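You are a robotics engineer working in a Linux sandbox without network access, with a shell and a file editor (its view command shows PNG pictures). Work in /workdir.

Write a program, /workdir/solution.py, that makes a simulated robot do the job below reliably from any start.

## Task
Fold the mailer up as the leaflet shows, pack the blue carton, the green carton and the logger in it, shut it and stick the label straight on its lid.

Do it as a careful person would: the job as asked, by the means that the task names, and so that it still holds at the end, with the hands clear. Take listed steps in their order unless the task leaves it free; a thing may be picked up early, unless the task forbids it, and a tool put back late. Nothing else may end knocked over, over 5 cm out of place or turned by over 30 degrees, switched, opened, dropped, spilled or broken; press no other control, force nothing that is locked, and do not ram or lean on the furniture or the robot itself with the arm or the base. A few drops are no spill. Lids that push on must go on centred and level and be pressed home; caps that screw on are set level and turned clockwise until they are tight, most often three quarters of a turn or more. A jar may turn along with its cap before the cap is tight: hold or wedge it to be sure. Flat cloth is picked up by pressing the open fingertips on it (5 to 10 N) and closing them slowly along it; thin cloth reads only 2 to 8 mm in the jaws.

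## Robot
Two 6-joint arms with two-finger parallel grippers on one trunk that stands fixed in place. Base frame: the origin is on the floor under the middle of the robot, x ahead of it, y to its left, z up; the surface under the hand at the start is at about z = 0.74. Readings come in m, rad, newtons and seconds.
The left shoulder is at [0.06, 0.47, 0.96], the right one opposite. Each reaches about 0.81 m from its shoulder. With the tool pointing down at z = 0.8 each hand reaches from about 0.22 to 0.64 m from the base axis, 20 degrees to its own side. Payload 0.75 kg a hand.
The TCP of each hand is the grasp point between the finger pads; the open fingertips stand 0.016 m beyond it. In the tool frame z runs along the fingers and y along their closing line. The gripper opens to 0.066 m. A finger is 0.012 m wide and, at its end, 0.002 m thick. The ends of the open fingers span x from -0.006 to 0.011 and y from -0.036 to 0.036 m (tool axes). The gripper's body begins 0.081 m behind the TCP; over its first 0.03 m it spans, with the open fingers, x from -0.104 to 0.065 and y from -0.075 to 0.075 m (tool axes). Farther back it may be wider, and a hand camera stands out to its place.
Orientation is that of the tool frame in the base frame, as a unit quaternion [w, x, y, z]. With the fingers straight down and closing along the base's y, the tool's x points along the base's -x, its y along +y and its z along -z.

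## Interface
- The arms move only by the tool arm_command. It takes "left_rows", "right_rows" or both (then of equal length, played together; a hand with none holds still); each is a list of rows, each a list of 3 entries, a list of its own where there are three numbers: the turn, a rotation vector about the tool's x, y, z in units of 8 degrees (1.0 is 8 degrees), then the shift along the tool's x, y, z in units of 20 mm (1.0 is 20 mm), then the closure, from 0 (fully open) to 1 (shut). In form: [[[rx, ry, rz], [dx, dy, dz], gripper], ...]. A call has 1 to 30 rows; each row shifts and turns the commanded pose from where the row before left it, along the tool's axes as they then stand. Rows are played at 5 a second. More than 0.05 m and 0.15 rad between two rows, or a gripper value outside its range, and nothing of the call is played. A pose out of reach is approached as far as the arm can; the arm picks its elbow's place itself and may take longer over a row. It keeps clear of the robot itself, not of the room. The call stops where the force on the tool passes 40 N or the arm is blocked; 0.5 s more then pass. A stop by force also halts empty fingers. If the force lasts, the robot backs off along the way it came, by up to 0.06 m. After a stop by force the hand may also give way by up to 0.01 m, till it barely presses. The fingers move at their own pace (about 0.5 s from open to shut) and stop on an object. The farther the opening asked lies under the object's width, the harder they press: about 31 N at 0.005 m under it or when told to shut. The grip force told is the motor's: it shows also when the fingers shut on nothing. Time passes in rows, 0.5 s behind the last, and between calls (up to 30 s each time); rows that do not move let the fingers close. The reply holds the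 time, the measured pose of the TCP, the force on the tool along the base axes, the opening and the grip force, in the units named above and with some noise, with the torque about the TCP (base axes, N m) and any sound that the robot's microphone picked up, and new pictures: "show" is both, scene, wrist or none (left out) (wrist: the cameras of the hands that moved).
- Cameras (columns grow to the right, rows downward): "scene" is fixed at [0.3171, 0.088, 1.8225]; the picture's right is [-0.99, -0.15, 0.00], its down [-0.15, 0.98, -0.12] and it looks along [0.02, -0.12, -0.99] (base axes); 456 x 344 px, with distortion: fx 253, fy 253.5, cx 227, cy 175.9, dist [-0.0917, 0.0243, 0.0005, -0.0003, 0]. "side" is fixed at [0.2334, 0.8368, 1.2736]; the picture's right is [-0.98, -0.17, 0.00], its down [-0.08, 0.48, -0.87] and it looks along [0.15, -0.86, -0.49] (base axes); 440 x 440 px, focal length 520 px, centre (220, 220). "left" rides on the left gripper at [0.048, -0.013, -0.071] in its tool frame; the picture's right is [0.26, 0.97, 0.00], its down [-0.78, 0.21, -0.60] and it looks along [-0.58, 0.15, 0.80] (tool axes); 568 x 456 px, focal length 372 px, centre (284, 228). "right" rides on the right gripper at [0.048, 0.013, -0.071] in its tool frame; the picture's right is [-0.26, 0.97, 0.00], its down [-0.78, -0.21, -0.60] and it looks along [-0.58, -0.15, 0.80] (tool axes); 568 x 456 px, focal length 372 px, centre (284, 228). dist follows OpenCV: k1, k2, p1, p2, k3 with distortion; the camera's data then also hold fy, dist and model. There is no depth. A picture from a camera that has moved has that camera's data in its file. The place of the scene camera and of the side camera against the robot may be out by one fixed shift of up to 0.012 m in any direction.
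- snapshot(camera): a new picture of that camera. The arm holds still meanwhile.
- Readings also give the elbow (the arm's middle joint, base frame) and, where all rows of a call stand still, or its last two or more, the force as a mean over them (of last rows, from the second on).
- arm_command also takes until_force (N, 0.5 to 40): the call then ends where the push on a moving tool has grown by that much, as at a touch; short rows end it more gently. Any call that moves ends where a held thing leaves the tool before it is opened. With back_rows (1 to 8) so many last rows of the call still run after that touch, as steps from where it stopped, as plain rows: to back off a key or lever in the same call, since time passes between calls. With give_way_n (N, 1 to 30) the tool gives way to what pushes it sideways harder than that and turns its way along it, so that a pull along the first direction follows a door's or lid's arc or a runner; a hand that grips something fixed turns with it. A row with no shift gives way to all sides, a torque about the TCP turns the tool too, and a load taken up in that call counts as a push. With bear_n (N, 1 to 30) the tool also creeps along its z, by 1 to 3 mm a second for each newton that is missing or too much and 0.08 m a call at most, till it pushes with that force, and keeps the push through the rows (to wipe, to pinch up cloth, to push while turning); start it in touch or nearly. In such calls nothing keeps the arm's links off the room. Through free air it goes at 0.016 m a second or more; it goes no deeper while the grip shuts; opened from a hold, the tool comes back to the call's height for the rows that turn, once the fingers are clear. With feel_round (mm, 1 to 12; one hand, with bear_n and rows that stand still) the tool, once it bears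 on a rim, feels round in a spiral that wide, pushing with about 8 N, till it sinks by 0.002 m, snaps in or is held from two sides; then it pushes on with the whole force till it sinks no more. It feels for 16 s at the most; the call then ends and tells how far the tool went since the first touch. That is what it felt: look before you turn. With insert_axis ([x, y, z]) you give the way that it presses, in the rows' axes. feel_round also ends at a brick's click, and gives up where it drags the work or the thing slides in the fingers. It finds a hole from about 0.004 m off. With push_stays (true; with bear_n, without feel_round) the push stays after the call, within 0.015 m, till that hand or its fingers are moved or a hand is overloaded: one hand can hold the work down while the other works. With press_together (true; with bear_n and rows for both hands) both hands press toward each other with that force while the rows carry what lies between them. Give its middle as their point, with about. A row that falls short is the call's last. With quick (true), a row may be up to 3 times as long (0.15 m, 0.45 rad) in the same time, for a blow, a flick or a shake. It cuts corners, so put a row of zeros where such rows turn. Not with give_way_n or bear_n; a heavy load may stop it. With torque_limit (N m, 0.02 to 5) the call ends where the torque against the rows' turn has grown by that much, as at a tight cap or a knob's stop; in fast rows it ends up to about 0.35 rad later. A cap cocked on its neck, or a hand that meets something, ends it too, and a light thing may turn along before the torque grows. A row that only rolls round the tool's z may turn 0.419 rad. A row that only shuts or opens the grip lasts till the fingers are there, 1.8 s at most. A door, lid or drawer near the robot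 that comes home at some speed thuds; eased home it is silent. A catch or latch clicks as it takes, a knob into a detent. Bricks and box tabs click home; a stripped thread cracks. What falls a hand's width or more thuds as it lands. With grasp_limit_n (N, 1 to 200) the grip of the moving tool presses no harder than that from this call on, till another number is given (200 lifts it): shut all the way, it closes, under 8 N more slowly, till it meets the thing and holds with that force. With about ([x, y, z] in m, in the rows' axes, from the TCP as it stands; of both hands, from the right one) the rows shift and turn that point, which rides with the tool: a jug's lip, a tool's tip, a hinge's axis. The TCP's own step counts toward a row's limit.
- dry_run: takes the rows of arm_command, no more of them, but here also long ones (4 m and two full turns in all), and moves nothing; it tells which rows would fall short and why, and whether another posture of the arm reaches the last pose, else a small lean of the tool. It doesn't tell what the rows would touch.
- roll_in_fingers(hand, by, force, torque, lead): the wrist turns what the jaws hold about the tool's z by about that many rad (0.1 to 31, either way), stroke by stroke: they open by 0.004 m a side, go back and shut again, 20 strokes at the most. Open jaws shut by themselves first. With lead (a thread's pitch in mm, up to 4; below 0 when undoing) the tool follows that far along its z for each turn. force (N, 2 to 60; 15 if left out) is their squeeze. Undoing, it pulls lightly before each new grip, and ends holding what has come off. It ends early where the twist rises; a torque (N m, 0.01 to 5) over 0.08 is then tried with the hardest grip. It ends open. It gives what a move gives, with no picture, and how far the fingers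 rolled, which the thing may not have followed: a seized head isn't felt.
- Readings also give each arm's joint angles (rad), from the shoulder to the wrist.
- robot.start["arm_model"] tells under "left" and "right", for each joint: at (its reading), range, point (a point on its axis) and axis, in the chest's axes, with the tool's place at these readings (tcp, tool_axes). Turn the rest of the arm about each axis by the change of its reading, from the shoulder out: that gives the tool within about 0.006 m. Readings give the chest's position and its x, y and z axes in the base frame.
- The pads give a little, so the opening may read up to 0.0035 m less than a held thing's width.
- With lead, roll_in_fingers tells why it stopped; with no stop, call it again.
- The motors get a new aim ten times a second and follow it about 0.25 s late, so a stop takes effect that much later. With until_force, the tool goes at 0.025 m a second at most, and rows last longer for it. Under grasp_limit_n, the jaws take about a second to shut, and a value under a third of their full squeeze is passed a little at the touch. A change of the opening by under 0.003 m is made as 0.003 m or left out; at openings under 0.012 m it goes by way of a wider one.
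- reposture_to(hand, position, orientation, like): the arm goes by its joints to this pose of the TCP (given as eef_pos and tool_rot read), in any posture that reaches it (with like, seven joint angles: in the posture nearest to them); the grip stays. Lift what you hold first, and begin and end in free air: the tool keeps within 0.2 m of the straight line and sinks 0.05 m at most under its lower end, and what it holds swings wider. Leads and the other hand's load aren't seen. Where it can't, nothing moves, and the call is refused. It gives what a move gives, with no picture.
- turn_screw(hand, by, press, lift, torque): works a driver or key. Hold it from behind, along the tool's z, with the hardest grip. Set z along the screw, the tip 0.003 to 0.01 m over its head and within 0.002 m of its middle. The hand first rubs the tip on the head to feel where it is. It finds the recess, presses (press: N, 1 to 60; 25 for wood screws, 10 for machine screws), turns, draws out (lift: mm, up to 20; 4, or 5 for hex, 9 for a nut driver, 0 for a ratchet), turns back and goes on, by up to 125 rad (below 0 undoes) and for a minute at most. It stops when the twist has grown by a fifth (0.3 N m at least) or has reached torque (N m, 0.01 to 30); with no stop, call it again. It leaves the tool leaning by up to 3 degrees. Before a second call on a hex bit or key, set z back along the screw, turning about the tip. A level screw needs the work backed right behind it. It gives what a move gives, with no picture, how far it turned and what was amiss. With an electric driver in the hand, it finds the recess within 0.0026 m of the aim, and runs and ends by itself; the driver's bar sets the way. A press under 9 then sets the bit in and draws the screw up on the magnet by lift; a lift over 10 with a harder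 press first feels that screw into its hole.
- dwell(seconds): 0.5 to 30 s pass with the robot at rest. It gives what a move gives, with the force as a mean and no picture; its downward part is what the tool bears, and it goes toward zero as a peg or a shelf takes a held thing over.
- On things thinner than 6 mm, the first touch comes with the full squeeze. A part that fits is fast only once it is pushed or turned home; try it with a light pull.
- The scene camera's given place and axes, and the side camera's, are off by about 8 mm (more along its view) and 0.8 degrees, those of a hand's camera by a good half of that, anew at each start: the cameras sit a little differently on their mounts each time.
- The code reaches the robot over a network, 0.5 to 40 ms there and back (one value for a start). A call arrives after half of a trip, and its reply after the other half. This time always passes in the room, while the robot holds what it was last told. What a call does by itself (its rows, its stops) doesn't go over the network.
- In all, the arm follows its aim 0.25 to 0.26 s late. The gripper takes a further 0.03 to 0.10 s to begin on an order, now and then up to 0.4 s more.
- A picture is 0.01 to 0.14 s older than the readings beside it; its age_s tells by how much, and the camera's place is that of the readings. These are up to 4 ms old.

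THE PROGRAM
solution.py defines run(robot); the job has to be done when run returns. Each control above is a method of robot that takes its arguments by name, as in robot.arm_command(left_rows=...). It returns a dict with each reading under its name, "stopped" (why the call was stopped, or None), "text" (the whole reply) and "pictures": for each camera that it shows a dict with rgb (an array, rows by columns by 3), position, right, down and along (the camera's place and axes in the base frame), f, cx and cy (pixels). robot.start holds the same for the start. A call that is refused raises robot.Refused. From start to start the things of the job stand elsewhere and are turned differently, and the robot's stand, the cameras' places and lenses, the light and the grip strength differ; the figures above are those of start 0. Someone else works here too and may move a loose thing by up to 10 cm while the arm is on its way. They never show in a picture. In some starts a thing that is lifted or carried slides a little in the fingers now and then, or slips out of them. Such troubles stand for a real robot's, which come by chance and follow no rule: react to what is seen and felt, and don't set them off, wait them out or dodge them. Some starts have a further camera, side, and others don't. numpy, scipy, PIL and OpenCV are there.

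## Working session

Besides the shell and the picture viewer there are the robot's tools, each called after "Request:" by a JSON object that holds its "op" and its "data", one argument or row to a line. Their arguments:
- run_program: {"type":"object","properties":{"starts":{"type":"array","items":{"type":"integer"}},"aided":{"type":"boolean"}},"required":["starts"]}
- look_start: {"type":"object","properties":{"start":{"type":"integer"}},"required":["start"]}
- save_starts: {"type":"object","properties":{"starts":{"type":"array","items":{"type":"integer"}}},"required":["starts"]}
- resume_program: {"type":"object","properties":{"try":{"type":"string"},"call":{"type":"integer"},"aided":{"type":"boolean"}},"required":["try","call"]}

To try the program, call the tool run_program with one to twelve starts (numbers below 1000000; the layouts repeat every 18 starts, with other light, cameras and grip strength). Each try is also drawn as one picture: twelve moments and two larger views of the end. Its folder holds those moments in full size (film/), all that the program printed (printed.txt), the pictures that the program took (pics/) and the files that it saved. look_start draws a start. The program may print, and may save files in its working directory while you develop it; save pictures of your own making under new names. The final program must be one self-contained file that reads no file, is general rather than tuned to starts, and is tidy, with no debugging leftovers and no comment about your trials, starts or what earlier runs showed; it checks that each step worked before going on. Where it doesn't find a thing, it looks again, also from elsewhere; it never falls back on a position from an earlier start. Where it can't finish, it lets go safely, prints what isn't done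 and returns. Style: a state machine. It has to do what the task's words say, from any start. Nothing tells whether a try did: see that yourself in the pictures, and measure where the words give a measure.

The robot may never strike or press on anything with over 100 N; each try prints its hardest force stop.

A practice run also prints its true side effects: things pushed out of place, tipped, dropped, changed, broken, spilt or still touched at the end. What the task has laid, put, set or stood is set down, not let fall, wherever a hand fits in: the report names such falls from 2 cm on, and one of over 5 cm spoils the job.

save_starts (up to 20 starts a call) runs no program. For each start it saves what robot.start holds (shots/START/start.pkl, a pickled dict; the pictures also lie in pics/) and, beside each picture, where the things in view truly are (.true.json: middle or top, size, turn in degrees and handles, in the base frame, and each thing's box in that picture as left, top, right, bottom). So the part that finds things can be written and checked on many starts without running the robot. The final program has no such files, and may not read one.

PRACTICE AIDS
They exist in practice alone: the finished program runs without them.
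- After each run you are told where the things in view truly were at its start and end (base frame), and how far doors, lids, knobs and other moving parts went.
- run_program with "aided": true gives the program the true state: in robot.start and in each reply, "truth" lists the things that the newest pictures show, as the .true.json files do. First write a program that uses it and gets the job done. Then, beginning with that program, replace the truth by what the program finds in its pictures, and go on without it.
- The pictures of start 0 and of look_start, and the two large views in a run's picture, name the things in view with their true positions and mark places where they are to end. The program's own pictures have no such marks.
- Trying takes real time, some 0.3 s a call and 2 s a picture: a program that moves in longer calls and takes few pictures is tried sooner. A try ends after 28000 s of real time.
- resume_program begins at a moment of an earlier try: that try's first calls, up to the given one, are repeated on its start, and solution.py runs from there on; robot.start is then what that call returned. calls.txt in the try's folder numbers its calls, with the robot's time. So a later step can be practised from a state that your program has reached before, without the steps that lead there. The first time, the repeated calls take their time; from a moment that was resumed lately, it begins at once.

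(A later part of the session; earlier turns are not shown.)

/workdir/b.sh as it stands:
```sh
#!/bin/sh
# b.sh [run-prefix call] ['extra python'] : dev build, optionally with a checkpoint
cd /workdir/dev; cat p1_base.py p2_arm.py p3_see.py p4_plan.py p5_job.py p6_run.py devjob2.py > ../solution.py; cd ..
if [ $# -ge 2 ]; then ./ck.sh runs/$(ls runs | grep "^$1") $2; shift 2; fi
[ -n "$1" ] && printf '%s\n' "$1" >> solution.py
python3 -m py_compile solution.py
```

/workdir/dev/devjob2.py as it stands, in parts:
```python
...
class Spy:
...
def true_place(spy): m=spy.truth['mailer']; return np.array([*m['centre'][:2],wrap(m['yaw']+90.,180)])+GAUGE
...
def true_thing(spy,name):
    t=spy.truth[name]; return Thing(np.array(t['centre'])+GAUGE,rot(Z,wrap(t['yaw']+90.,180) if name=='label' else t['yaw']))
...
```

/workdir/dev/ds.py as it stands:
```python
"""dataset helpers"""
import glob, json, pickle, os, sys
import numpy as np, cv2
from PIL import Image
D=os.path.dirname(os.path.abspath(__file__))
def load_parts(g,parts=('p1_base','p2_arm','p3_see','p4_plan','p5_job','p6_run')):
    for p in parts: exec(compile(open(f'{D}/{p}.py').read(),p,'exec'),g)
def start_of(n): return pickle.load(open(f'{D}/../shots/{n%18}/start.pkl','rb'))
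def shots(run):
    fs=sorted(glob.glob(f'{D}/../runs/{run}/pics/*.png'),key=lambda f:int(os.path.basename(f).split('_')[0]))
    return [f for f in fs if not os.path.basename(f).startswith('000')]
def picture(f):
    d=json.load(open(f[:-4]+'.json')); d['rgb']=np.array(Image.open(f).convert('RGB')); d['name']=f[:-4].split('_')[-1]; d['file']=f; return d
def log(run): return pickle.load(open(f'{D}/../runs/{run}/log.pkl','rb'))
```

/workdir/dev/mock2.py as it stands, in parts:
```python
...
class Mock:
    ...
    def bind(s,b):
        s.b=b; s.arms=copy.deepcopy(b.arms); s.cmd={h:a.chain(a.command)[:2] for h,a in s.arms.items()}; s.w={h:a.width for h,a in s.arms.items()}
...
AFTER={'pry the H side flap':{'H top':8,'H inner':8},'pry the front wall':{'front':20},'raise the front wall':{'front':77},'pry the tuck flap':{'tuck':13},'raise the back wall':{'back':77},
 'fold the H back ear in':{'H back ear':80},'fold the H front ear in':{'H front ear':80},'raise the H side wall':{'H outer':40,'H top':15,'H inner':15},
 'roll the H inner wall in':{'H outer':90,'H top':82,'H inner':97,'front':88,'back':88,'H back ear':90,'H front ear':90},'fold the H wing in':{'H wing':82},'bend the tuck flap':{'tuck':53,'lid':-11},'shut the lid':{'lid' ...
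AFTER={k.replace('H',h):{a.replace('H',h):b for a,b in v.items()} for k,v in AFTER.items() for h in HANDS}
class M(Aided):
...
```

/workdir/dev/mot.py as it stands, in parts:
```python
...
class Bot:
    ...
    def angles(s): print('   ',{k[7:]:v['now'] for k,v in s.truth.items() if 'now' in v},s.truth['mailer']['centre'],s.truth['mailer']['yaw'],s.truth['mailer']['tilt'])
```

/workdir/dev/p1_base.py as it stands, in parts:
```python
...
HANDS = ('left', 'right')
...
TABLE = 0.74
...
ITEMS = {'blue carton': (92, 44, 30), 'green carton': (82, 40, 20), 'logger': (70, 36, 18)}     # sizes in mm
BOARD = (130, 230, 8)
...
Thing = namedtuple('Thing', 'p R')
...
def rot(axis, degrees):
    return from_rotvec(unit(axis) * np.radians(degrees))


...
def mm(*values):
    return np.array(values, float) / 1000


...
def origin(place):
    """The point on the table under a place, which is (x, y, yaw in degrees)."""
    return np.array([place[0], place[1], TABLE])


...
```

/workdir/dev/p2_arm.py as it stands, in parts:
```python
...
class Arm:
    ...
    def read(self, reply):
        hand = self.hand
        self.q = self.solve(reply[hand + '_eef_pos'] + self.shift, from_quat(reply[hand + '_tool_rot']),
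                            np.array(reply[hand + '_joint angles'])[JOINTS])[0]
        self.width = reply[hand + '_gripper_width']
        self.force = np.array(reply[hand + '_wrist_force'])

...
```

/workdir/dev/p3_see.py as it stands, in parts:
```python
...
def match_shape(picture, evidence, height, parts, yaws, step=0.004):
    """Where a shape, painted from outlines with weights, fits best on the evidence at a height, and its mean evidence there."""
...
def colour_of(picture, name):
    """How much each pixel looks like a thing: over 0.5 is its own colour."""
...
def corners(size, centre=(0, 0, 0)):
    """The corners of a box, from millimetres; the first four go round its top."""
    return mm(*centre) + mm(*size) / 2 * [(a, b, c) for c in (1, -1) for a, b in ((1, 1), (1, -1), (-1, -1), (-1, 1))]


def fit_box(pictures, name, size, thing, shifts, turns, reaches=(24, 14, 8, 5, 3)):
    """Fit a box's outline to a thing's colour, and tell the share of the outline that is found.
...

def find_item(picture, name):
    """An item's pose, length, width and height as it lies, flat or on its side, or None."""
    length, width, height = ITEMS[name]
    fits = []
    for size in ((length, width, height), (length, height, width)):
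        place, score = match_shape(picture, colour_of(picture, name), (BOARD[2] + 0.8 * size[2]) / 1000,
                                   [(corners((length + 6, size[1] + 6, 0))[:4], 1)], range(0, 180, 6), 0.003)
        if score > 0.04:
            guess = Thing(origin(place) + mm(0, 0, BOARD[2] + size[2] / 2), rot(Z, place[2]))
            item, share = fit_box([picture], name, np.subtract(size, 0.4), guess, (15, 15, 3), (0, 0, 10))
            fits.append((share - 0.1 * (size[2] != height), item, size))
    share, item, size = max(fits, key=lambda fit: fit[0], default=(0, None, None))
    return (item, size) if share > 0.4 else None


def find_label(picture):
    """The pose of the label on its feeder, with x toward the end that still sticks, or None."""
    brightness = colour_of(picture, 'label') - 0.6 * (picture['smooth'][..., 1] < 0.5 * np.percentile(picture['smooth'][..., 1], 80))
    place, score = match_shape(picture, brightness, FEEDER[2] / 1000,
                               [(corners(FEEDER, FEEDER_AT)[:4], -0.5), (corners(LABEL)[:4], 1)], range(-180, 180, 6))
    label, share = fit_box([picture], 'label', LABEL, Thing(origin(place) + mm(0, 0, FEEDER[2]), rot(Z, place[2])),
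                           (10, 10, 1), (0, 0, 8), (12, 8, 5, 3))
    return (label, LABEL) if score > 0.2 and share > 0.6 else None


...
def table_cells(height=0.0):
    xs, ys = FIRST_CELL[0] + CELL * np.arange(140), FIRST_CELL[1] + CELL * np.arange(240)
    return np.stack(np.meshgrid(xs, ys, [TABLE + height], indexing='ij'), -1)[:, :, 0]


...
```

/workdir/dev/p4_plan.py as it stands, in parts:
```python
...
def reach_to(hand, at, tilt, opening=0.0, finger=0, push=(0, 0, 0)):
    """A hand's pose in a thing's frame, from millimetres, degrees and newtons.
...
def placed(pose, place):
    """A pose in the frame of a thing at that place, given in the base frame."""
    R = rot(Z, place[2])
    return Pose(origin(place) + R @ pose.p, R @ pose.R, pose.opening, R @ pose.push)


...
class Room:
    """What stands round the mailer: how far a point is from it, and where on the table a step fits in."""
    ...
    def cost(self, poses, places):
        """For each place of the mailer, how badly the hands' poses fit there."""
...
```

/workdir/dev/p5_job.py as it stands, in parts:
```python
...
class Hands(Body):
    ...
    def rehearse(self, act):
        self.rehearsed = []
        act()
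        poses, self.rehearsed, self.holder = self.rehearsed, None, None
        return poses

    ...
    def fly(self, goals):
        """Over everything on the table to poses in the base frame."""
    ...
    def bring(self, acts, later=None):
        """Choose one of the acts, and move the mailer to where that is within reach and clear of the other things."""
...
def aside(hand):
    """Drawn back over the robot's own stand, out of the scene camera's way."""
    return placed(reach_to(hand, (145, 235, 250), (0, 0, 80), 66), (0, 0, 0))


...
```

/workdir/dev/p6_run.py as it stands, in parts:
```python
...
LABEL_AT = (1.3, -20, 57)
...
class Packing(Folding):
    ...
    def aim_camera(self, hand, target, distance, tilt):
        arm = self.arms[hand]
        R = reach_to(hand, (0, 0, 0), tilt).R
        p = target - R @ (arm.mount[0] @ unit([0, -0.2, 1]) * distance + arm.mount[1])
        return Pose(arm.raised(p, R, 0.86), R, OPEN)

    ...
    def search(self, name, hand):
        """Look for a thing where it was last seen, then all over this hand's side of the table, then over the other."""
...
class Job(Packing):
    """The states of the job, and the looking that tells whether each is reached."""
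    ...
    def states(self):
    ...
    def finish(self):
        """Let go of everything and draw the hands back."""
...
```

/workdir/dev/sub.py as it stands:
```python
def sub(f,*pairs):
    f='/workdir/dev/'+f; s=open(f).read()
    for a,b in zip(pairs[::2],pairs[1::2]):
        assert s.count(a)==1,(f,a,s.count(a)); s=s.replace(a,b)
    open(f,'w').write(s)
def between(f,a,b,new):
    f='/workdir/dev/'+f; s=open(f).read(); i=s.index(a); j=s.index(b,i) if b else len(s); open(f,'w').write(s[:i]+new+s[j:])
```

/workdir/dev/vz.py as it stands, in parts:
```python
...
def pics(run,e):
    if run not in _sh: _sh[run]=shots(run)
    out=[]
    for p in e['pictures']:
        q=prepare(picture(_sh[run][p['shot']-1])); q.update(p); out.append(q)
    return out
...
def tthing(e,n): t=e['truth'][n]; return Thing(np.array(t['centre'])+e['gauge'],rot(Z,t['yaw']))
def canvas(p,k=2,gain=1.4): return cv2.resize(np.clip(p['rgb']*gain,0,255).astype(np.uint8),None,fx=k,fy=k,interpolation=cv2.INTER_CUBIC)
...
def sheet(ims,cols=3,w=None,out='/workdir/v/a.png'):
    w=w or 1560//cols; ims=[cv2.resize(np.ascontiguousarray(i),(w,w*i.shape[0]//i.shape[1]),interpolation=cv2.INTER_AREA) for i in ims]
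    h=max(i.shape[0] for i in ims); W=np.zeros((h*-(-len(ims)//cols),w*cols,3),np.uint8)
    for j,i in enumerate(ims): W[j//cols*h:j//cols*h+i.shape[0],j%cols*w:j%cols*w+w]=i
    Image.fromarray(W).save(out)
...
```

```bash
cd /workdir; tail -c +29801 dev/p5_job.py; cat dev/p7_main.py dev/devjob2.py; cat dev/vz.py; ls runs | tail -8; ls runs/073_start45* runs/073_start45*/pics
```

```text
def run(robot):
    job = Job(robot)
    undone = job.work_through()
    job.finish()
    print('not done: ' + '; '.join(undone) if undone else 'the mailer is folded, packed, shut and labelled')
import pickle, time, traceback, base64, zlib
np.set_printoptions(linewidth=200,suppress=True,precision=1)
class Spy:
    def __init__(s,robot): s.rb=robot; s.start=robot.start; s.Refused=robot.Refused; s.n=0; s.shots=0; s.truth={}; s.fresh=set(); s.note(robot.start)
    def note(s,r):
        for t in r.get('truth') or []: s.truth[t['name']]=t; s.fresh.add(t['name'])
        for l in r.get('text','').split('\n'):
            if ': [' not in l and not l.startswith(('time_s','left_gr','right_gr','left_hand','taken')) and l.strip() and 'picture' not in l and 'stops so far' not in l and 'held thing left' not in l: print('   >',s.n,l[:160])
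        return r
    def __getattr__(s,k):
        f=getattr(s.rb,k)
        def g(**kw):
            s.n+=1; s.shots+=k=='snapshot'; return s.note(f(**kw))
        return g
NAMES={'front':'front wall','back':'back wall','lid':'lid','tuck':'tuck flap'}
for _h in HANDS: NAMES.update({_h+' '+a:_h+' '+b for a,b in (('back ear','back ear'),('front ear','front ear'),('wing','lid wing'),('outer','outer wall'),('top','wall top'),('inner','inner wall'))})
def short(n): return n.replace('right ','R').replace('left ','L').replace('front ear','fe').replace('back ear','be').replace('outer','o').replace('top','t').replace('inner','i').replace('wing','w')
GAUGE=np.zeros(3)
def true_place(spy): m=spy.truth['mailer']; return np.array([*m['centre'][:2],wrap(m['yaw']+90.,180)])+GAUGE
def true_angles(spy): return {k:spy.truth['mailer '+v]['now'] for k,v in NAMES.items() if 'mailer '+v in spy.truth}
def true_thing(spy,name):
    t=spy.truth[name]; return Thing(np.array(t['centre'])+GAUGE,rot(Z,wrap(t['yaw']+90.,180) if name=='label' else t['yaw']))
CKPT=None; UNTIL=None; TRACE=False; SKIP=(); PEEK=(); TAIL=3
def _pack(v):
    if isinstance(v,(Thing,Pose)): return ('!'+type(v).__name__,tuple(v))
    if isinstance(v,dict): return {k:_pack(x) for k,x in v.items()}
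    return v
def _unpack(v):
    if isinstance(v,tuple) and len(v)==2 and isinstance(v[0],str) and v[0][0]=='!': return globals()[v[0][1:]](*v[1])
    if isinstance(v,dict): return {k:_unpack(x) for k,x in v.items()}
    return v
def yaw_of(R): return np.degrees(np.arctan2(R[1,0],R[0,0]))
class Dev(Job):
    """logs and checkpoints; the truth is only printed"""
    log=[]; state=None; shown={}; seen=[]
    def look(s,name):
        p=super().look(name); p['shot']=s.robot.shots; s.seen=s.seen[-2:]+[p]; return p
    def record(s,kind,pictures,**more):
        keep=('name','pose','q','f','fy','cx','cy','dist','shot','position','right','down','along')
        s.log.append(dict(kind=kind,n=s.robot.n,state=s.state,attempt=s.attempt,pictures=[{k:p[k] for k in keep if k in p} for p in pictures],
            truth=dict(s.robot.truth),fresh=set(s.robot.fresh),place=s.place,angles=dict(s.angles),hands={h:(*a.pose(),a.width) for h,a in s.arms.items()},gauge=GAUGE.copy(),**_pack(more))); s.robot.fresh=set()
    def calibrate_on_blank(s):
        super().calibrate_on_blank(); s.record('survey',s.pictures[:-len(s.fixed)])
        if s.robot.truth: GAUGE[:2]=(s.place-true_place(s.robot))[:2]; print('  gauge',GAUGE*1000,s.place-true_place(s.robot))
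    def inspect(s,outcomes=({},)):
        before=(s.place,dict(s.angles)); n=s.robot.shots
        try: super().inspect(outcomes)
        finally: s.record('inspect',s.pictures,before=before,outcomes=outcomes)
        a=true_angles(s.robot); ch=[k for k,v in s.angles.items() if abs(v-s.shown.get(k,0))>2.5 or abs(a.get(k,0)-s.shown.get(k+'!',0))>5]
        s.shown={**s.shown,**{k:s.angles[k] for k in ch},**{k+'!':a.get(k,0) for k in ch}}
        print(f'  [{s.robot.n}]',' '.join(f'{short(k)}={s.angles[k]:.0f}'+(f'({a[k]:.0f})' if k in a else '') for k in ch),'|',s.place*[1000,1000,1],
              (s.place-true_place(s.robot))*[1000,1000,1] if a else '','AGAIN'*(s.robot.shots>n+3))
    def confirm(s,hands):
        ok=super().confirm(hands); s.record('confirm',s.seen[-2:],ok=ok)
        if not ok: print('  DOUBT')
        return ok
    def spot(s,name,picture):
        ok=super().spot(name,picture); s.record('spot',[picture],name=name,ok=ok)
        if not ok: print('  NOT SEEN',name)
        elif name in s.robot.truth:
            t=relative(s.things[name],true_thing(s.robot,name)); print('  spot',name,t.p*1000,'%.1f'%wrap(yaw_of(t.R),360 if name=='label' else 180),'SIDE'*(s.sizes[name]!=ITEMS.get(name,LABEL)))
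        return ok
    def sight_held(s,hand,name,held,camera,*a):
        try: new=super().sight_held(hand,name,held,camera,*a)
        finally: s.record('held',s.seen[-1:],name=name,held=held)
        d=relative(new,held); print('  held',name,d.p*1000,np.degrees(to_rotvec(d.R)),end='')
        print(' err',(absolute(new,Thing(*s.arms[hand].pose())).p-true_thing(s.robot,name).p)@rot(Z,s.place[2])*1000) if s.robot.truth else print()
        return new
    def packed(s,name):
        ok=super().packed(name)
        if ok and s.robot.truth:
            for n in ITEMS:
                t=relative(true_thing(s.robot,n),Thing(origin(s.place),rot(Z,s.place[2])))
                if abs(t.p[1])<0.09 and (n==name or name=='logger'): print('  in',n,t.p*1000,'%.0f'%wrap(yaw_of(t.R),180),'tilt',s.robot.truth[n]['tilt'])
        return ok
    def labelled(s):
        ok=super().labelled()
        if ok:
            print('  label seen at',s.label_at,end=' ')
            if s.robot.truth: t=relative(true_thing(s.robot,'label'),Thing(origin(s.place),rot(Z,s.place[2]))); print('true',t.p*1000,'%.0f'%wrap(yaw_of(t.R),180),s.robot.truth['label']['foot_top_z'],end='')
            print()
        return ok
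    def bring(s,acts,later=None):
        act=super().bring(acts,later)
        if len(acts)>1: print('  by',HANDS[acts.index(act)])
        return act
    def slide(s,goal): print('  slide',goal*[1000,1000,1]); super().slide(goal)
    def drag(s,goal): print('  drag',goal*[1000,1000,1]); super().drag(goal)
    def move(s,ways,**k):
        ok=super().move(ways,**k)
        if TRACE and s.place is not None and (k.get('touching') or not ok):
            for h in ways:
                a=s.arms[h]; e=1000*(a.pose()[0]-a.last[0])@rot(Z,s.place[2])*[1,SIDE[h],1]; print('     ',s.robot.n,h[0],'tip',s.fingertip(h),'err',e,'F',a.force,'w %.1f'%(a.width*1000))
        return ok
    def work(s,hand,way,**k):
        super().work(hand,way,**k)
        if s.rehearsed is None and s.state and s.state.startswith(PEEK):
            for c in ('scene',*HANDS): s.look(c)
            a=true_angles(s.robot); m=s.robot.truth['mailer']
            print('     ',s.robot.n,hand[0],' '.join(f'{short(k)}={a[k]:.0f}' for k in a if abs(a[k])>3),'|',(true_place(s.robot)-s.place)*[1000,1000,1],m['tilt'],
                  *[f'{h[0]}{s.fingertip(h)}{1000*(s.arms[h].pose()[0]-s.arms[h].aimed()[0])@rot(Z,s.place[2])*[1,SIDE[h],1]} w{s.arms[h].width*1000:.0f}' for h in HANDS])
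    def save(s):
        d={k:v for k,v in s.__dict__.items() if k not in ('robot','reply','room','arms','log','pictures','seen')}
        pickle.dump(dict(gauge=GAUGE,n=s.robot.n,truth=s.robot.truth,d=_pack(d),arms={h:{k:tuple(v) if k=='last' else v for k,v in a.__dict__.items()} for h,a in s.arms.items()},room=s.room.layers),open(f'ck_{s.robot.n}.pkl','wb'))
    def load(s):
        c=pickle.loads(zlib.decompress(base64.b64decode(CKPT))); s.robot.n=c['n']; GAUGE[:]=c['gauge']; s.robot.truth=c['truth'] if s.robot.truth else {}; s.__dict__.update(_unpack(c['d']))
        for h,v in c['arms'].items(): a=Arm.__new__(Arm); a.__dict__.update(v); s.arms[h]=a
        s.room=Room.__new__(Room); s.room.arms=s.arms; s.room.layers=c['room']
        if not s.things: s.things={n:true_thing(s.robot,n) for n in (*ITEMS,'label')}
        s.pictures=[s.look(n) for n in (*HANDS,'scene')]
    def states(s):
        states=super().states(); names=[x.name for x in states]
        return [x for x in states[names.index(s.state) if s.state else 0:names.index(UNTIL) if UNTIL else None] if x.name not in SKIP]
    def achieve(s,state):
        s.state=state.name
        if s.room: s.save()
        print(s.robot.n,state.name); super().achieve(state)
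def run(robot):
    import contextlib
    with open('out.txt','w',buffering=1) as f, contextlib.redirect_stdout(f): run2(robot)
    print(''.join(open('out.txt').readlines()[-TAIL:]))
def run2(robot):
    job=Dev(Spy(robot)); t0=time.time(); undone='?'
    try:
        if CKPT: job.load()
        undone=job.work_through()
        if UNTIL and not undone: job.state=UNTIL; job.save()
        else: job.finish()
    except Exception: print(traceback.format_exc()[-700:])
    pickle.dump(job.log,open('log.pkl','wb')); print('undone',undone[:1],'calls',job.robot.n,'real %.0f s'%(time.time()-t0))
"""vision dev helpers"""
import sys; sys.path.insert(0,'/workdir/dev')
from ds import *
load_parts(globals()); exec(open('/workdir/dev/devjob2.py').read())
_sh={}
def pics(run,e):
    if run not in _sh: _sh[run]=shots(run)
    out=[]
    for p in e['pictures']:
        q=prepare(picture(_sh[run][p['shot']-1])); q.update(p); out.append(q)
    return out
def tangles(e): return {k:e['truth']['mailer '+v]['now'] for k,v in NAMES.items()}
def tplace(e): m=e['truth']['mailer']; return np.array([*m['centre'][:2],wrap(m['yaw']+90.,180)])+e['gauge']
def tthing(e,n): t=e['truth'][n]; return Thing(np.array(t['centre'])+e['gauge'],rot(Z,t['yaw']))
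def canvas(p,k=2,gain=1.4): return cv2.resize(np.clip(p['rgb']*gain,0,255).astype(np.uint8),None,fx=k,fy=k,interpolation=cv2.INTER_CUBIC)
def lines(im,p,pose,P,k=2,col=(255,255,0),closed=True):
    P=np.vstack([np.linspace(a,b,6) for a,b in zip(P,np.roll(P,-1,0))][:None if closed else -1])
    cv2.polylines(im,[np.round(((project(p,pose,P)+.5)*k-.5)*8).astype(np.int32)],closed,col,1,cv2.LINE_AA,3)
def draw(p,place,angles,k=2,col=(255,255,0),im=None):
    im=canvas(p,k) if im is None else im
    for n,(R,t) in panel_poses(angles).items(): lines(im,p,seen_from(place,p['pose']),BLANK[n][3]@R.T+t,k,col)
    return im
def crop(im,p,place,k=2,size=None,at=(20,0,50)):
    c=project(p,seen_from(place,p['pose']),mm(*at)[None])[0]*k; s=size or (200*k if p['name'] in HANDS else 60*k)
    im=cv2.getRectSubPix(im,(2*s,2*s),tuple(map(float,c)))
    return im[::-1,::-1] if p['name'] in HANDS else im
def sheet(ims,cols=3,w=None,out='/workdir/v/a.png'):
    w=w or 1560//cols; ims=[cv2.resize(np.ascontiguousarray(i),(w,w*i.shape[0]//i.shape[1]),interpolation=cv2.INTER_AREA) for i in ims]
    h=max(i.shape[0] for i in ims); W=np.zeros((h*-(-len(ims)//cols),w*cols,3),np.uint8)
    for j,i in enumerate(ims): W[j//cols*h:j//cols*h+i.shape[0],j%cols*w:j%cols*w+w]=i
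    Image.fromarray(W).save(out)
def fangles(e):
    """truth angles mended by the panels' centres"""
    a=tangles(e); pl=tplace(e); R=rot(Z,pl[2]); out=dict(a)
    for n in NAMES:
        t=e['truth']['mailer '+NAMES[n]]; c=(np.array(t['centre'])+e['gauge']-origin(pl))@R
        o=BLANK[n][3]; mid=(o.min(0)+o.max(0))/2
        def err(x): P=panel_poses({**out,n:x})[n]; return np.linalg.norm(P[0]@mid+P[1]-c)
        if 'top' in n or 'mailer '+NAMES[n] not in e['fresh']: continue
        xs=np.arange(-10,140,1.); es=[err(x) for x in xs]
        if err(out[n])>min(es)+0.0035: out[n]=xs[np.argmin(es)]
    return out
def inspects(run): return [e for e in log(run) if e['kind']=='inspect']
071_start33
072_start24
073_start37
073_start39
073_start41
073_start44
073_start45
073_start48
runs/073_start45:
calls.txt
ck_43.pkl
film
film.png
log.pkl
out.txt
pics
printed.txt
solution.py

runs/073_start45/pics:
000_left.json
000_left.png
000_right.json
000_right.png
000_scene.json
000_scene.png
000_side.json
000_side.png
002_scene.json
002_scene.png
003_side.json
003_side.png
005_left.json
005_left.png
008_left.json
008_left.png
011_left.json
011_left.png
013_left.json
013_left.png
016_left.json
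016_left.png
020_right.json
020_right.png
022_right.json
022_right.png
025_right.json
025_right.png
027_right.json
027_right.png
030_right.json
030_right.png
034_scene.json
034_scene.png
036_left.json
036_left.png
039_left.json
039_left.png
041_left.json
041_left.png
044_left.json
044_left.png
046_left.json
046_left.png
049_right.json
049_right.png
051_left.json
051_left.png
052_right.json
052_right.png
053_scene.json
053_scene.png
```

```bash
cd /workdir; cat dev/ds.py; for r in runs/073_start*; do echo $r; cat $r/out.txt; done; cat > dev/t60.py <<'E'
from vz import *
ims=[]
for run in ('073_start45','073_start39','073_start48'):
    for e in log(run):
        if e['kind']=='spot':
            p=pics(run,e)[0]; im=canvas(p,1,1.2); t=tthing(e,e['name'])
            cv2.putText(im,f"{run[-2:]} {e['name']} {e['ok']}",(10,30),0,0.9,(255,255,0),2)
            ims.append(im)
sheet(ims,4)
E
python3 dev/t60.py
```

```text
"""dataset helpers"""
import glob, json, pickle, os, sys
import numpy as np, cv2
from PIL import Image
D=os.path.dirname(os.path.abspath(__file__))
def load_parts(g,parts=('p1_base','p2_arm','p3_see','p4_plan','p5_job','p6_run')):
    for p in parts: exec(compile(open(f'{D}/{p}.py').read(),p,'exec'),g)
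def start_of(n): return pickle.load(open(f'{D}/../shots/{n%18}/start.pkl','rb'))
def shots(run):
    fs=sorted(glob.glob(f'{D}/../runs/{run}/pics/*.png'),key=lambda f:int(os.path.basename(f).split('_')[0]))
    return [f for f in fs if not os.path.basename(f).startswith('000')]
def picture(f):
    d=json.load(open(f[:-4]+'.json')); d['rgb']=np.array(Image.open(f).convert('RGB')); d['name']=f[:-4].split('_')[-1]; d['file']=f; return d
def log(run): return pickle.load(open(f'{D}/../runs/{run}/log.pkl','rb'))
runs/073_start37
0 survey the table
  gauge [ 1.5 -0.4  0. ] [ 0.   0.  -0.6]
  spot blue carton [-3.3  1.3 -0.1] 0.0 
  spot green carton [-2.2 -1.  -4.9] 0.5 
  spot logger [-1.6 -1.7 -3.4] 0.9 
  spot label [0.9 1.8 1.4] 0.0 
  [39]  | [328.1  28.4 -38.6] [-0.4 -0.2 -0.6] 
undone [] calls 39 real 68 s
runs/073_start39
0 survey the table
  gauge [ 0.6 -0.1  0. ] [0.  0.  0.3]
  spot blue carton [-4.  -2.6 -5.2] -1.1 
  spot green carton [-2.8 -5.1  0.5] -0.5 
  spot logger [-0.3  5.9  9.3] -0.5 SIDE
  spot label [-1.3  0.1  0.9] 0.3 
  [39]  | [365.5 -15.  -26.7] [-0.1  0.2  0.3] 
undone [] calls 39 real 67 s
runs/073_start41
0 survey the table
  gauge [-0.4  1.4  0. ] [0.  0.  0.2]
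  spot blue carton [ 1.6  1.7 -0.8] -0.5 
  spot green carton [ 1.7 -0.2 -0.5] -0.5 
  spot logger [ 1.8 -0.2 -1.7] -0.5 
  spot label [-0.4  1.2  1.5] -0.2 
  [39]  | [282.4  16.7   0.2] [-0.2  0.3  0.2] 
undone [] calls 39 real 66 s
runs/073_start44
0 survey the table
  gauge [ 1.7 -2.7  0. ] [ 0.   0.  -0.3]
  spot blue carton [ 0.4 -1.5 -1.4] 0.1 
  spot green carton [ 0.1 -2.4 -0.9] -0.1 
  spot logger [-1.5 -3.  -2. ] -0.2 
  spot label [-1.5  1.   0.4] -0.3 
  [39]  | [275.4  50.1 -31.2] [ 0.6 -0.2 -0.2] 
undone [] calls 39 real 66 s
runs/073_start45
0 survey the table
  gauge [0.3 0.5 0. ] [ 0.   0.  -0.1]
  NOT SEEN blue carton
  NOT SEEN blue carton
  spot blue carton [2.2 2.6 3.6] 1.1 SIDE
  spot green carton [ 1.1 -3.7 13.1] 0.5 SIDE
  spot logger [ 1.5  0.1 -0.5] 0.2 
  spot label [-1.7  0.6  0.3] -179.3 
  [43]  | [372.3  25.6 -12.1] [-0.   0.1 -0.1] 
undone [] calls 43 real 69 s
runs/073_start48
0 survey the table
  gauge [ 0.2 -0.4  0. ] [0.  0.  0.3]
  spot blue carton [ 1.1 -3.9  1.9] 0.4 
  spot green carton [ 1.2 -2.4  1.4] 0.2 
  NOT SEEN logger
  spot logger [ 3.8  0.9 -3.7] 1.5 
  spot label [-0.2 -0.7  1.2] 0.5 
  [41]  | [333.4 111.    1.3] [0.2 0.4 0.3] 
undone [] calls 41 real 72 s
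```

View /workdir/v/a.png

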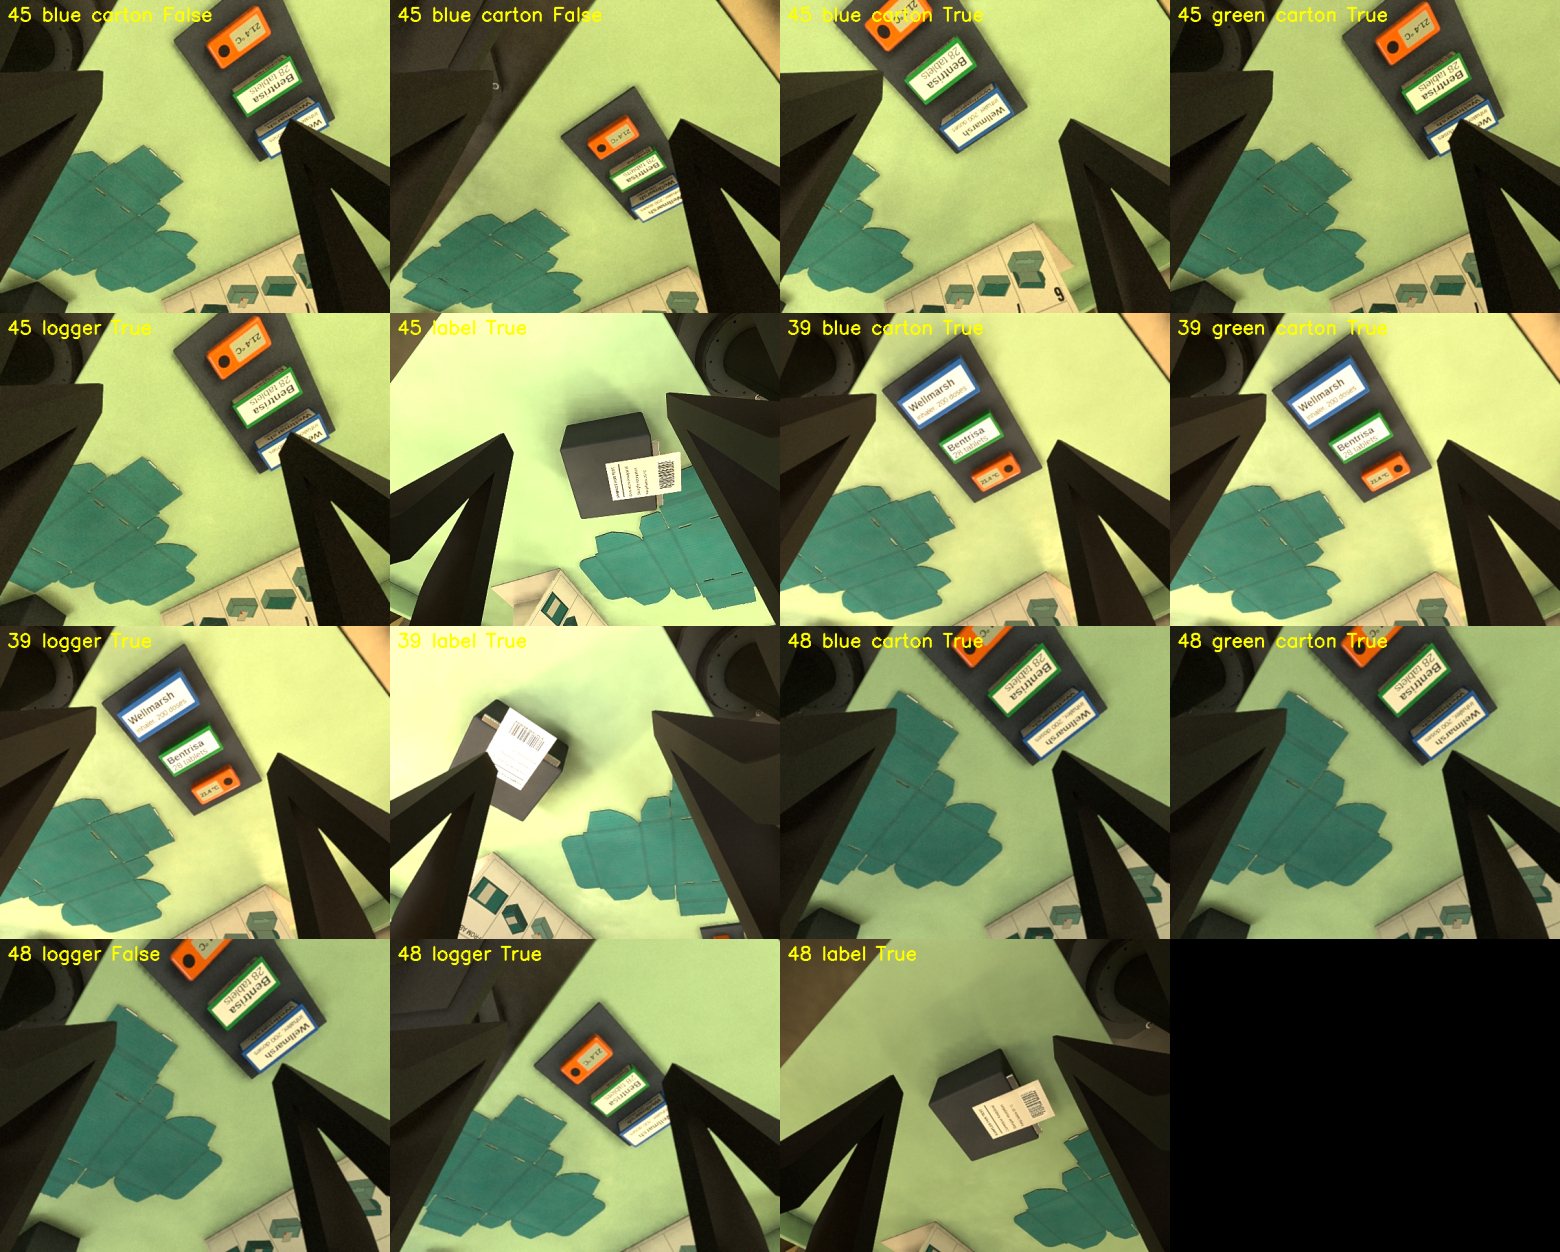

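```bash
cd /workdir; cat > /tmp/e.py <<'E'
exec(open('/workdir/dev/sub.py').read())
between('p3_see.py','def find_item(','def find_label(','''def find_item(picture, name):
    """An item's pose, length, width and height as it lies, or None; only a near view tells that it lies on its side."""
    length, width, height = ITEMS[name]
    doubt, fits = 0.1 if picture['pose'][1][2] < TABLE + 0.24 else 1, []
    for size in ((length, width, height), (length, height, width)):
        place, score = match_shape(picture, colour_of(picture, name), (BOARD[2] + 0.8 * size[2]) / 1000,
                                   [(corners((length + 6, size[1] + 6, 0))[:4], 1)], range(0, 180, 6), 0.003)
        if score > 0.04:
            guess = Thing(origin(place) + mm(0, 0, BOARD[2] + size[2] / 2), rot(Z, place[2]))
            item, share = fit_box([picture], name, np.subtract(size, 0.4), guess, (15, 15, 3), (0, 0, 10))
            if share > 0.4:
                fits.append((share - doubt * (size[2] != height), (item, size)))
    return max(fits, key=lambda fit: fit[0], default=(0, None))[1]


''')
sub('p3_see.py','range(-180, 180, 6))\n    label','range(-84, 85, 6))\n    label',
 'with x toward the end that still sticks, or None','with x away from its free end, which faces the robot, or None')
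E
cat dev/sub.py; cd dev; python3 /tmp/e.py; cd ..; grep -n "def find_item" -A 28 dev/p3_see.py | head -40; cat dev/mock2.py
```

```text
def sub(f,*pairs):
    f='/workdir/dev/'+f; s=open(f).read()
    for a,b in zip(pairs[::2],pairs[1::2]):
        assert s.count(a)==1,(f,a,s.count(a)); s=s.replace(a,b)
    open(f,'w').write(s)
def between(f,a,b,new):
    f='/workdir/dev/'+f; s=open(f).read(); i=s.index(a); j=s.index(b,i) if b else len(s); open(f,'w').write(s[:i]+new+s[j:])
400:def find_item(picture, name):
401-    """An item's pose, length, width and height as it lies, or None; only a near view tells that it lies on its side."""
402-    length, width, height = ITEMS[name]
403-    doubt, fits = 0.1 if picture['pose'][1][2] < TABLE + 0.24 else 1, []
404-    for size in ((length, width, height), (length, height, width)):
405-        place, score = match_shape(picture, colour_of(picture, name), (BOARD[2] + 0.8 * size[2]) / 1000,
406-                                   [(corners((length + 6, size[1] + 6, 0))[:4], 1)], range(0, 180, 6), 0.003)
407-        if score > 0.04:
408-            guess = Thing(origin(place) + mm(0, 0, BOARD[2] + size[2] / 2), rot(Z, place[2]))
409-            item, share = fit_box([picture], name, np.subtract(size, 0.4), guess, (15, 15, 3), (0, 0, 10))
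410-            if share > 0.4:
411-                fits.append((share - doubt * (size[2] != height), (item, size)))
412-    return max(fits, key=lambda fit: fit[0], default=(0, None))[1]
413-
414-
415-def find_label(picture):
416-    """The pose of the label on its feeder, with x away from its free end, which faces the robot, or None."""
417-    brightness = colour_of(picture, 'label') - 0.6 * (picture['smooth'][..., 1] < 0.5 * np.percentile(picture['smooth'][..., 1], 80))
418-    place, score = match_shape(picture, brightness, FEEDER[2] / 1000,
419-                               [(corners(FEEDER, FEEDER_AT)[:4], -0.5), (corners(LABEL)[:4], 1)], range(-84, 85, 6))
420-    label, share = fit_box([picture], 'label', LABEL, Thing(origin(place) + mm(0, 0, FEEDER[2]), rot(Z, place[2])),
421-                           (10, 10, 1), (0, 0, 8), (12, 8, 5, 3))
422-    return (label, LABEL) if score > 0.2 and share > 0.6 else None
423-
424-
425-def shows_inside(pictures, place, name):
426-    """Whether an item's colour shows through the mailer's open top."""
427-    rim = corners((105, 176, 0), (0, 0, 57))[:4]
428-    return sum((colour_of(picture, name) * paint(picture, [project(picture, seen_from(place, picture['pose']), rim)])).sum()
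"""kinematic dry run of the whole job over the saved starts"""
import runpy,pickle,sys,copy,numpy as np,io,contextlib,os,json,glob,time
os.chdir('/tmp'); G=runpy.run_path('/workdir/solution.py'); g=G['run'].__globals__; globals().update({k:v for k,v in g.items() if not k.startswith('__')})
class Refused(Exception): pass
class Mock:
    Refused=Refused
    def __init__(s,n):
        s.start=pickle.load(open(f'/workdir/shots/{n}/start.pkl','rb')); s.calls=0; s.rows=0; s.worst={}
        s.start['truth']=[t for f in glob.glob(f'/workdir/shots/{n}/pics/*.true.json') for t in json.load(open(f))['things']]
    def bind(s,b):
        s.b=b; s.arms=copy.deepcopy(b.arms); s.cmd={h:a.chain(a.command)[:2] for h,a in s.arms.items()}; s.w={h:a.width for h,a in s.arms.items()}
    def reply(s):
        r=dict(stopped=None,text='',pictures=s.start['pictures'])
        for h,a in s.arms.items():
            p,R=a.chain(a.q)[:2]; x,y,z,w=Rotation.from_matrix(R).as_quat()
            r.update({h+'_eef_pos':p,h+'_tool_rot':[w,x,y,z],h+'_joint angles':np.insert(a.q,2,0),h+'_gripper_width':s.w[h],h+'_wrist_force':np.zeros(3),h+'_moment':np.zeros(3),h+'_gripper_force':0})
        return r
    def arm_command(s,**k):
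        s.calls+=1; n=len(k.get('left_rows') or k.get('right_rows'))
        for i in range(n):
            for h,a in s.arms.items():
                if not k.get(h+'_rows'): continue
                r,d,c=k[h+'_rows'][i]; r=np.radians(8)*np.array(r); d=0.02*np.array(d)
                if np.linalg.norm(d)>0.05 or np.linalg.norm(r)>0.15: raise Refused(f'row {i} {h} {np.linalg.norm(d)} {np.linalg.norm(r)}')
                p,R=s.cmd[h]; s.cmd[h]=(p+R@d,R@from_rotvec(r)); q,miss=a.solve(*s.cmd[h],a.q); a.q=q-a.softness(q)[0]; s.w[h]=0.066*(1-c)
                if miss>0.001: s.worst[s.b.state,h,'miss']=round(miss,3)
                if abs(q[4])<0.22 or abs(q[3])>2.9 or abs(q[5])>2.95 or q[4]>2.15: s.worst[s.b.state,h]=np.round(q,2)
            P={h:hand_points(s.w[h])@a.chain(a.q)[1].T+a.chain(a.q)[0] for h,a in s.arms.items()}
            d=np.linalg.norm(P['left'][:,None]-P['right'],axis=2).min()
            if d<0.02: s.worst[s.b.state,'hands']=min(round(d,3),s.worst.get((s.b.state,'hands'),1))
            if s.b.room:
                for h in P:
                    d=s.b.room.gap(P[h],not s.b.state.startswith(('pack','stick'))).min()
                    if d<0.006: s.worst[s.b.state,h,'room']=min(round(d,3),s.worst.get((s.b.state,h,'room'),1))
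        s.rows+=n; return s.reply()
    def dwell(s,**k): s.calls+=1; return s.reply()
    def snapshot(s,**k): s.calls+=1; return s.reply()
AFTER={'pry the H side flap':{'H top':8,'H inner':8},'pry the front wall':{'front':20},'raise the front wall':{'front':77},'pry the tuck flap':{'tuck':13},'raise the back wall':{'back':77},
 'fold the H back ear in':{'H back ear':80},'fold the H front ear in':{'H front ear':80},'raise the H side wall':{'H outer':40,'H top':15,'H inner':15},
 'roll the H inner wall in':{'H outer':90,'H top':82,'H inner':97,'front':88,'back':88,'H back ear':90,'H front ear':90},'fold the H wing in':{'H wing':82},'bend the tuck flap':{'tuck':53,'lid':-11},'shut the lid':{'lid':91,'tuck':88,'left wing':89,'right wing':89}}
AFTER={k.replace('H',h):{a.replace('H',h):b for a,b in v.items()} for k,v in AFTER.items() for h in HANDS}
class M(Aided):
    def look(s,name): return {}
    def measure(s,*a): pass
    def tell(s): pass
    def gauge(s,hand,low,high,t): return (low+high)/2
    def sight_held(s,name,held): return held
    def sight_held_label(s,held): return held
    def slide(s,goal): print(' s:'+s.state.replace('the ','')[:14],np.round(goal*[100,100,1]).astype(int),end=''); Job.slide(s,goal)
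    def drag(s,goal): print(' d:'+s.state.replace('the ','')[:16],np.round(goal*[100,100,1]).astype(int),end=''); Job.drag(s,goal)
for n in map(int,sys.argv[1:]):
    m=Mock(n); j=M(Spy(m)); m.bind(j); j.state='survey'; T=j.robot.truth; j.place=true_place(j.robot); print('start',n,j.place*[1000,1000,1]); t0=time.time()
    if any(k not in T for k in (*ITEMS,'label')): print('  truth incomplete'); continue
    cells=table_cells(); taken=cells[...,0]>0.68
    for th,c,half in ((true_thing(j.robot,'green carton'),(0,0),(0.065,0.115)),(true_thing(j.robot,'label'),(0.038,0),(0.065,0.065)),(true_thing(j.robot,'label'),(0,0),(0.045,0.03))):
        taken|=(np.abs(((cells-th.p)@th.R)[...,:2]-c)<half).all(-1)
    j.fly({h:aside(h) for h in HANDS})
    for h in HANDS:
        for u,v,d,tilt in SURVEY: j.fly({h:j.aim_camera(h,placed(reach_to(h,(u,v,-16),(0,0,0)),j.place).p,d,tilt)})
        j.fly({h:aside(h)})
    j.find_label(); j.room=Room(j.arms,taken,np.array(T['label']['centre'])); j.inspect()
    for st in j.states():
        j.state=st.name
        try:
            act=Job.bring(j,st.acts,st.later); c=j.room.cost(j.rehearse(act),j.place,j.angles)[0]
            if c>0.7: print('   cost',st.name,round(c,2))
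            act(); j.angles.update(AFTER.get(st.name,{})); j.inspect()
        except (Setback,Refused) as e: print('   !!',st.name,e); j.holder=None; j.rehearsed=None; j.angles.update(AFTER.get(st.name,{}))
    print('  ',m.calls,'calls',m.rows,'rows','%.0f s'%(time.time()-t0)); [print('   near limit',k,v) for k,v in m.worst.items()]
```

```bash
cd /workdir; python3 - <<'E'
s=open('dev/mock2.py').read()
i=s.index('class M(Aided)')
s=s[:i]+'''class M(Job):
    state='survey'
    def look(s,name): return {}
    def confirm(s,hands): return True
    def inspect(s,outcomes=({},)):
        distance,tilt=0.36,(11,5,65)
        targets = {hand: reach_to(hand, (20, 70 if s.angles[hand + ' outer'] < 60 else 25, 20), (0, 0, 0)) for hand in HANDS}
        s.fly({hand: s.aim_camera(hand, placed(targets[hand], s.place).p, distance, tilt) for hand in HANDS})
    def gauge(s,hand,low,high,t): return (low+high)/2
    def spot(s,name,picture): s.things.setdefault(name,true_thing(s.robot,name)); return True
    def sight_held(s,hand,name,held,*a): return held
    def slide(s,goal): print(' s:'+s.state.replace('the ','')[:14],np.round(goal*[100,100,1]).astype(int),end=''); Job.slide(s,goal)
    def drag(s,goal): print(' d:'+s.state.replace('the ','')[:16],np.round(goal*[100,100,1]).astype(int),end=''); Job.drag(s,goal)
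    def nudge(s,name,by): print(' nudge',name,round(by,3),end=''); Job.nudge(s,name,by)
for n in map(int,sys.argv[1:]):
    m=Mock(n); j=M(Spy(m)); m.bind(j); T=j.robot.truth; j.place=true_place(j.robot); print('start',n,j.place*[1000,1000,1],end=''); t0=time.time(); j.label_at=np.array(LABEL_AT)
    if any(k not in T for k in (*ITEMS,'label')): print('  truth incomplete'); continue
    cells=table_cells(); taken=cells[...,0]>0.68; th=true_thing(j.robot,'green carton')
    taken|=(np.abs(((cells-th.p)@th.R)[...,:2])<(0.065,0.115)).all(-1)
    j.fly({h:aside(h) for h in HANDS})
    for name in (*ITEMS,'label'): j.search(name,'right' if name=='label' else 'left')
    j.room=Room(j.arms,taken,j.things['label']); j.inspect()
    for st in j.states()[1:]:
        j.state=st.name
        try:
            act=j.bring(st.acts,st.later); c=j.room.cost(j.rehearse(act),j.place)[0]
            if c>0.7: print(' COST',st.name,round(c,2),end='')
            act(); j.angles.update(AFTER.get(st.name,{})); j.inspect()
        except (Setback,Refused) as e: print(' !!',st.name,e,end=''); j.holder=None; j.rehearsed=None; j.angles.update(AFTER.get(st.name,{}))
    j.finish()
    print('\\n  ',m.calls,'calls',m.rows,'rows','%.0f s'%(time.time()-t0)); [print('   near limit',k,v) for k,v in m.worst.items()]
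'''
open('dev/mock3.py','w').write(s)
E
./b.sh; (timeout 500 python3 dev/mock3.py 0 1 2 3 4 > /tmp/m1.txt 2>&1 & timeout 500 python3 dev/mock3.py 9 10 11 12 13 > /tmp/m2.txt 2>&1; wait); cat /tmp/m1.txt /tmp/m2.txt
```

```text
start 0 [334. -28. -24.] s:pry left side  [33 -3  0] s:pry right side [33  2  0] s:pry front wall [39  2  0] s:raise front wa [ 39   2 -20] d:pry tuck flap [ 38   0 -40] d:raise back wall [ 33   0 -10] d:fold left back e [ 37  -2 -10] d:fold right back  [46  2 10] d:raise right side [46  3 20] d:raise left side  [ 46  -3 -10] d:roll right inner [38 11 10] d:pack blue carton [38 11  0] d:fold right wing  [35 -1  0] d:shut lid [40  8 20]
   419 calls 3811 rows 28 s
   near limit ('pry the left side flap', 'right', 'room') 0.0
   near limit ('roll the left inner wall in', 'right', 'room') 0.004
   near limit ('shut the lid', 'hands') 0.015
start 1 [327.  29. -38.] s:pry left side  [33  0  0] s:pry front wall [39  0  0] s:raise front wa [ 39   0 -20] d:pry tuck flap [ 36  -7 -30] d:raise back wall [ 33  -6 -10] d:fold left back e [ 35  -6 -10] d:fold right back  [44 -2  0] d:roll right inner [46  4 10] d:pack blue carton [44  4  0] d:fold left wing i [41  7  0] d:fold right wing  [35 -1  0] d:shut lid [40  8 20]
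   401 calls 3659 rows 25 s
   near limit ('shut the lid', 'hands') 0.015
start 2 [353.  70.  -2.] s:pry front wall [39  7  0] d:pry tuck flap [33 10 20] d:raise back wall [33  7 10] d:fold left back e [44  2  0] d:fold right back  [44  6  0] d:raise right side [43 11  0] d:raise left side  [41  1  0] d:roll left inner  [ 46  -1 -20] d:roll right inner [38 11 10] d:pack blue carton [38 11  0] d:fold right wing  [35 -1  0] d:shut lid [40  8 20]
   392 calls 3634 rows 26 s
   near limit ('shut the lid', 'hands') 0.015
start 3 [365. -15. -27.] s:pry front wall [39 -2  0] s:raise front wa [ 39  -2 -20] d:pry tuck flap [ 33 -10 -20] d:raise back wall [ 33  -2 -10] d:fold left back e [ 35  -5 -10] d:fold right back  [44 -1  0] d:raise right side [39  1  0] d:raise left side  [38 -8  0] d:roll left inner  [ 46  -6 -10] d:roll right inner [46  4 10] d:pack blue carton [44  4  0] d:fold left wing i [41  6  0] d:fold right wing  [35 -1  0] d:shut lid [40  8 20]
   411 calls 3762 rows 30 s
   near limit ('pry the left side flap', 'left', 'room') 0.005
   near limit ('shut the lid', 'hands') 0.015
start 4 [324. -40. -36.] s:pry left side  [ 37  -1 -30] s:pry front wall [39 -1  0] s:raise front wa [ 39  -1 -20] d:pry tuck flap [ 39  -3 -40] d:raise back wall [ 33  -1 -10] d:fold left back e [42 -2  0] d:fold right back  [45  0  0] d:raise right side [46  1 10] d:raise left side  [46 -8  0] d:roll left inner  [ 46  -2 -20] d:roll right inner [46  4 10] d:pack blue carton [44  4  0] d:fold left wing i [41  7  0] d:fold right wing  [35 -1  0] d:shut lid [40  8 20]
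   427 calls 3920 rows 29 s
   near limit ('pry the left side flap', 'right') [ 1.1  0.5  2.1 -0.6  0.2  2.3]
   near limit ('pry the left side flap', 'right', 'room') -0.002
   near limit ('shut the lid', 'hands') 0.015
start 9 [372.  25. -12.] s:pry left side  [37  4  0] s:pry right side [ 35   7 -20] d:pry tuck flap [33 10 20] d:raise back wall [ 32   7 -10] d:fold left back e [45  4  0] d:fold right back  [46  5  0] d:raise right side [41 12 10] d:raise left side  [41  1  0] d:roll left inner  [ 46   3 -20] d:roll right inner [46  8 20] d:lock right side  [46  7  0] d:pack blue carton [43  6  0] d:fold right wing  [36 -2  0] d:shut lid [40  8 20]
   413 calls 3921 rows 28 s
   near limit ('raise the back wall', 'left', 'room') 0.006
   near limit ('shut the lid', 'hands') 0.015
start 10 [258.  22.  15.] s:pry left side  [33  2  0] s:pry right side [ 34   6 -10] s:pry front wall [39  6  0] d:pry tuck flap [39  6 40] d:raise back wall [ 33   3 -10] d:fold left back e [44  2  0] d:raise right side [46  6 10] d:raise left side  [43  0  0] d:roll left inner  [ 46   0 -20] d:roll right inner [44  8 10] d:pack blue carton [42  8  0] d:fold right wing  [35 -1  0] d:shut lid [40  8 20]
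   414 calls 3801 rows 26 s
   near limit ('roll the left inner wall in', 'right', 'room') 0.004
   near limit ('shut the lid', 'hands') 0.015
start 11 [320. -10. -17.] s:pry left side  [33 -5  0] s:pry front wall [39 -5  0] s:raise front wa [ 39  -5 -20] d:pry tuck flap [ 39  -3 -40] d:raise back wall [ 33  -1 -10] d:fold left back e [40 -5  0] d:fold right back  [45  1  0] d:raise right side [ 46   6 -10] d:raise left side  [45 -2  0] d:roll right inner [45  6 10] d:pack blue carton [43  6  0] d:fold right wing  [36 -2  0] d:shut lid [40  8 20]
   408 calls 3768 rows 28 s
   near limit ('pry the right side flap', 'right', 'room') 0.005
   near limit ('shut the lid', 'hands') 0.015
start 12 [333. 111.   1.] s:pry right side [32  8  0] s:pry front wall [39  8  0] d:pry tuck flap [33 10 20] d:raise back wall [ 32   7 -10] d:fold left back e [45  4  0] d:fold right back  [44  9  0] d:raise right side [32 14 10] d:raise left side  [41  1  0] d:roll left inner  [ 46   1 -20] d:roll right inner [35 13 10] d:fold right wing  [35 -1  0] d:shut lid [40  8 20]
   400 calls 3775 rows 28 s
   near limit ('raise the back wall', 'left', 'room') 0.006
   near limit ('raise the right side wall', 'hands') 0.009
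   near limit ('raise the left side wall', 'hands') 0.009
   near limit ('roll the left inner wall in', 'right', 'room') 0.003
   near limit ('shut the lid', 'hands') 0.015
start 13 [385.  16.  34.] s:pry front wall [39  2  0] s:raise front wa [ 39   2 -20] d:pry tuck flap [ 38   0 -40] d:raise back wall [ 33   0 -10] d:fold left back e [ 38  -1 -10] d:fold right back  [46  3  0] d:raise right side [46  3 10] d:raise left side  [44 -6  0] d:roll right inner [40 10 10] d:pack blue carton [40 10  0] d:fold right wing  [35 -1  0] d:shut lid [40  8 20]
   398 calls 3760 rows 26 s
   near limit ('roll the left inner wall in', 'right', 'room') 0.003
   near limit ('shut the lid', 'hands') 0.015
```

```bash
cd /workdir; ./b.sh 'TAIL=2'
```

```text
(no output)
```

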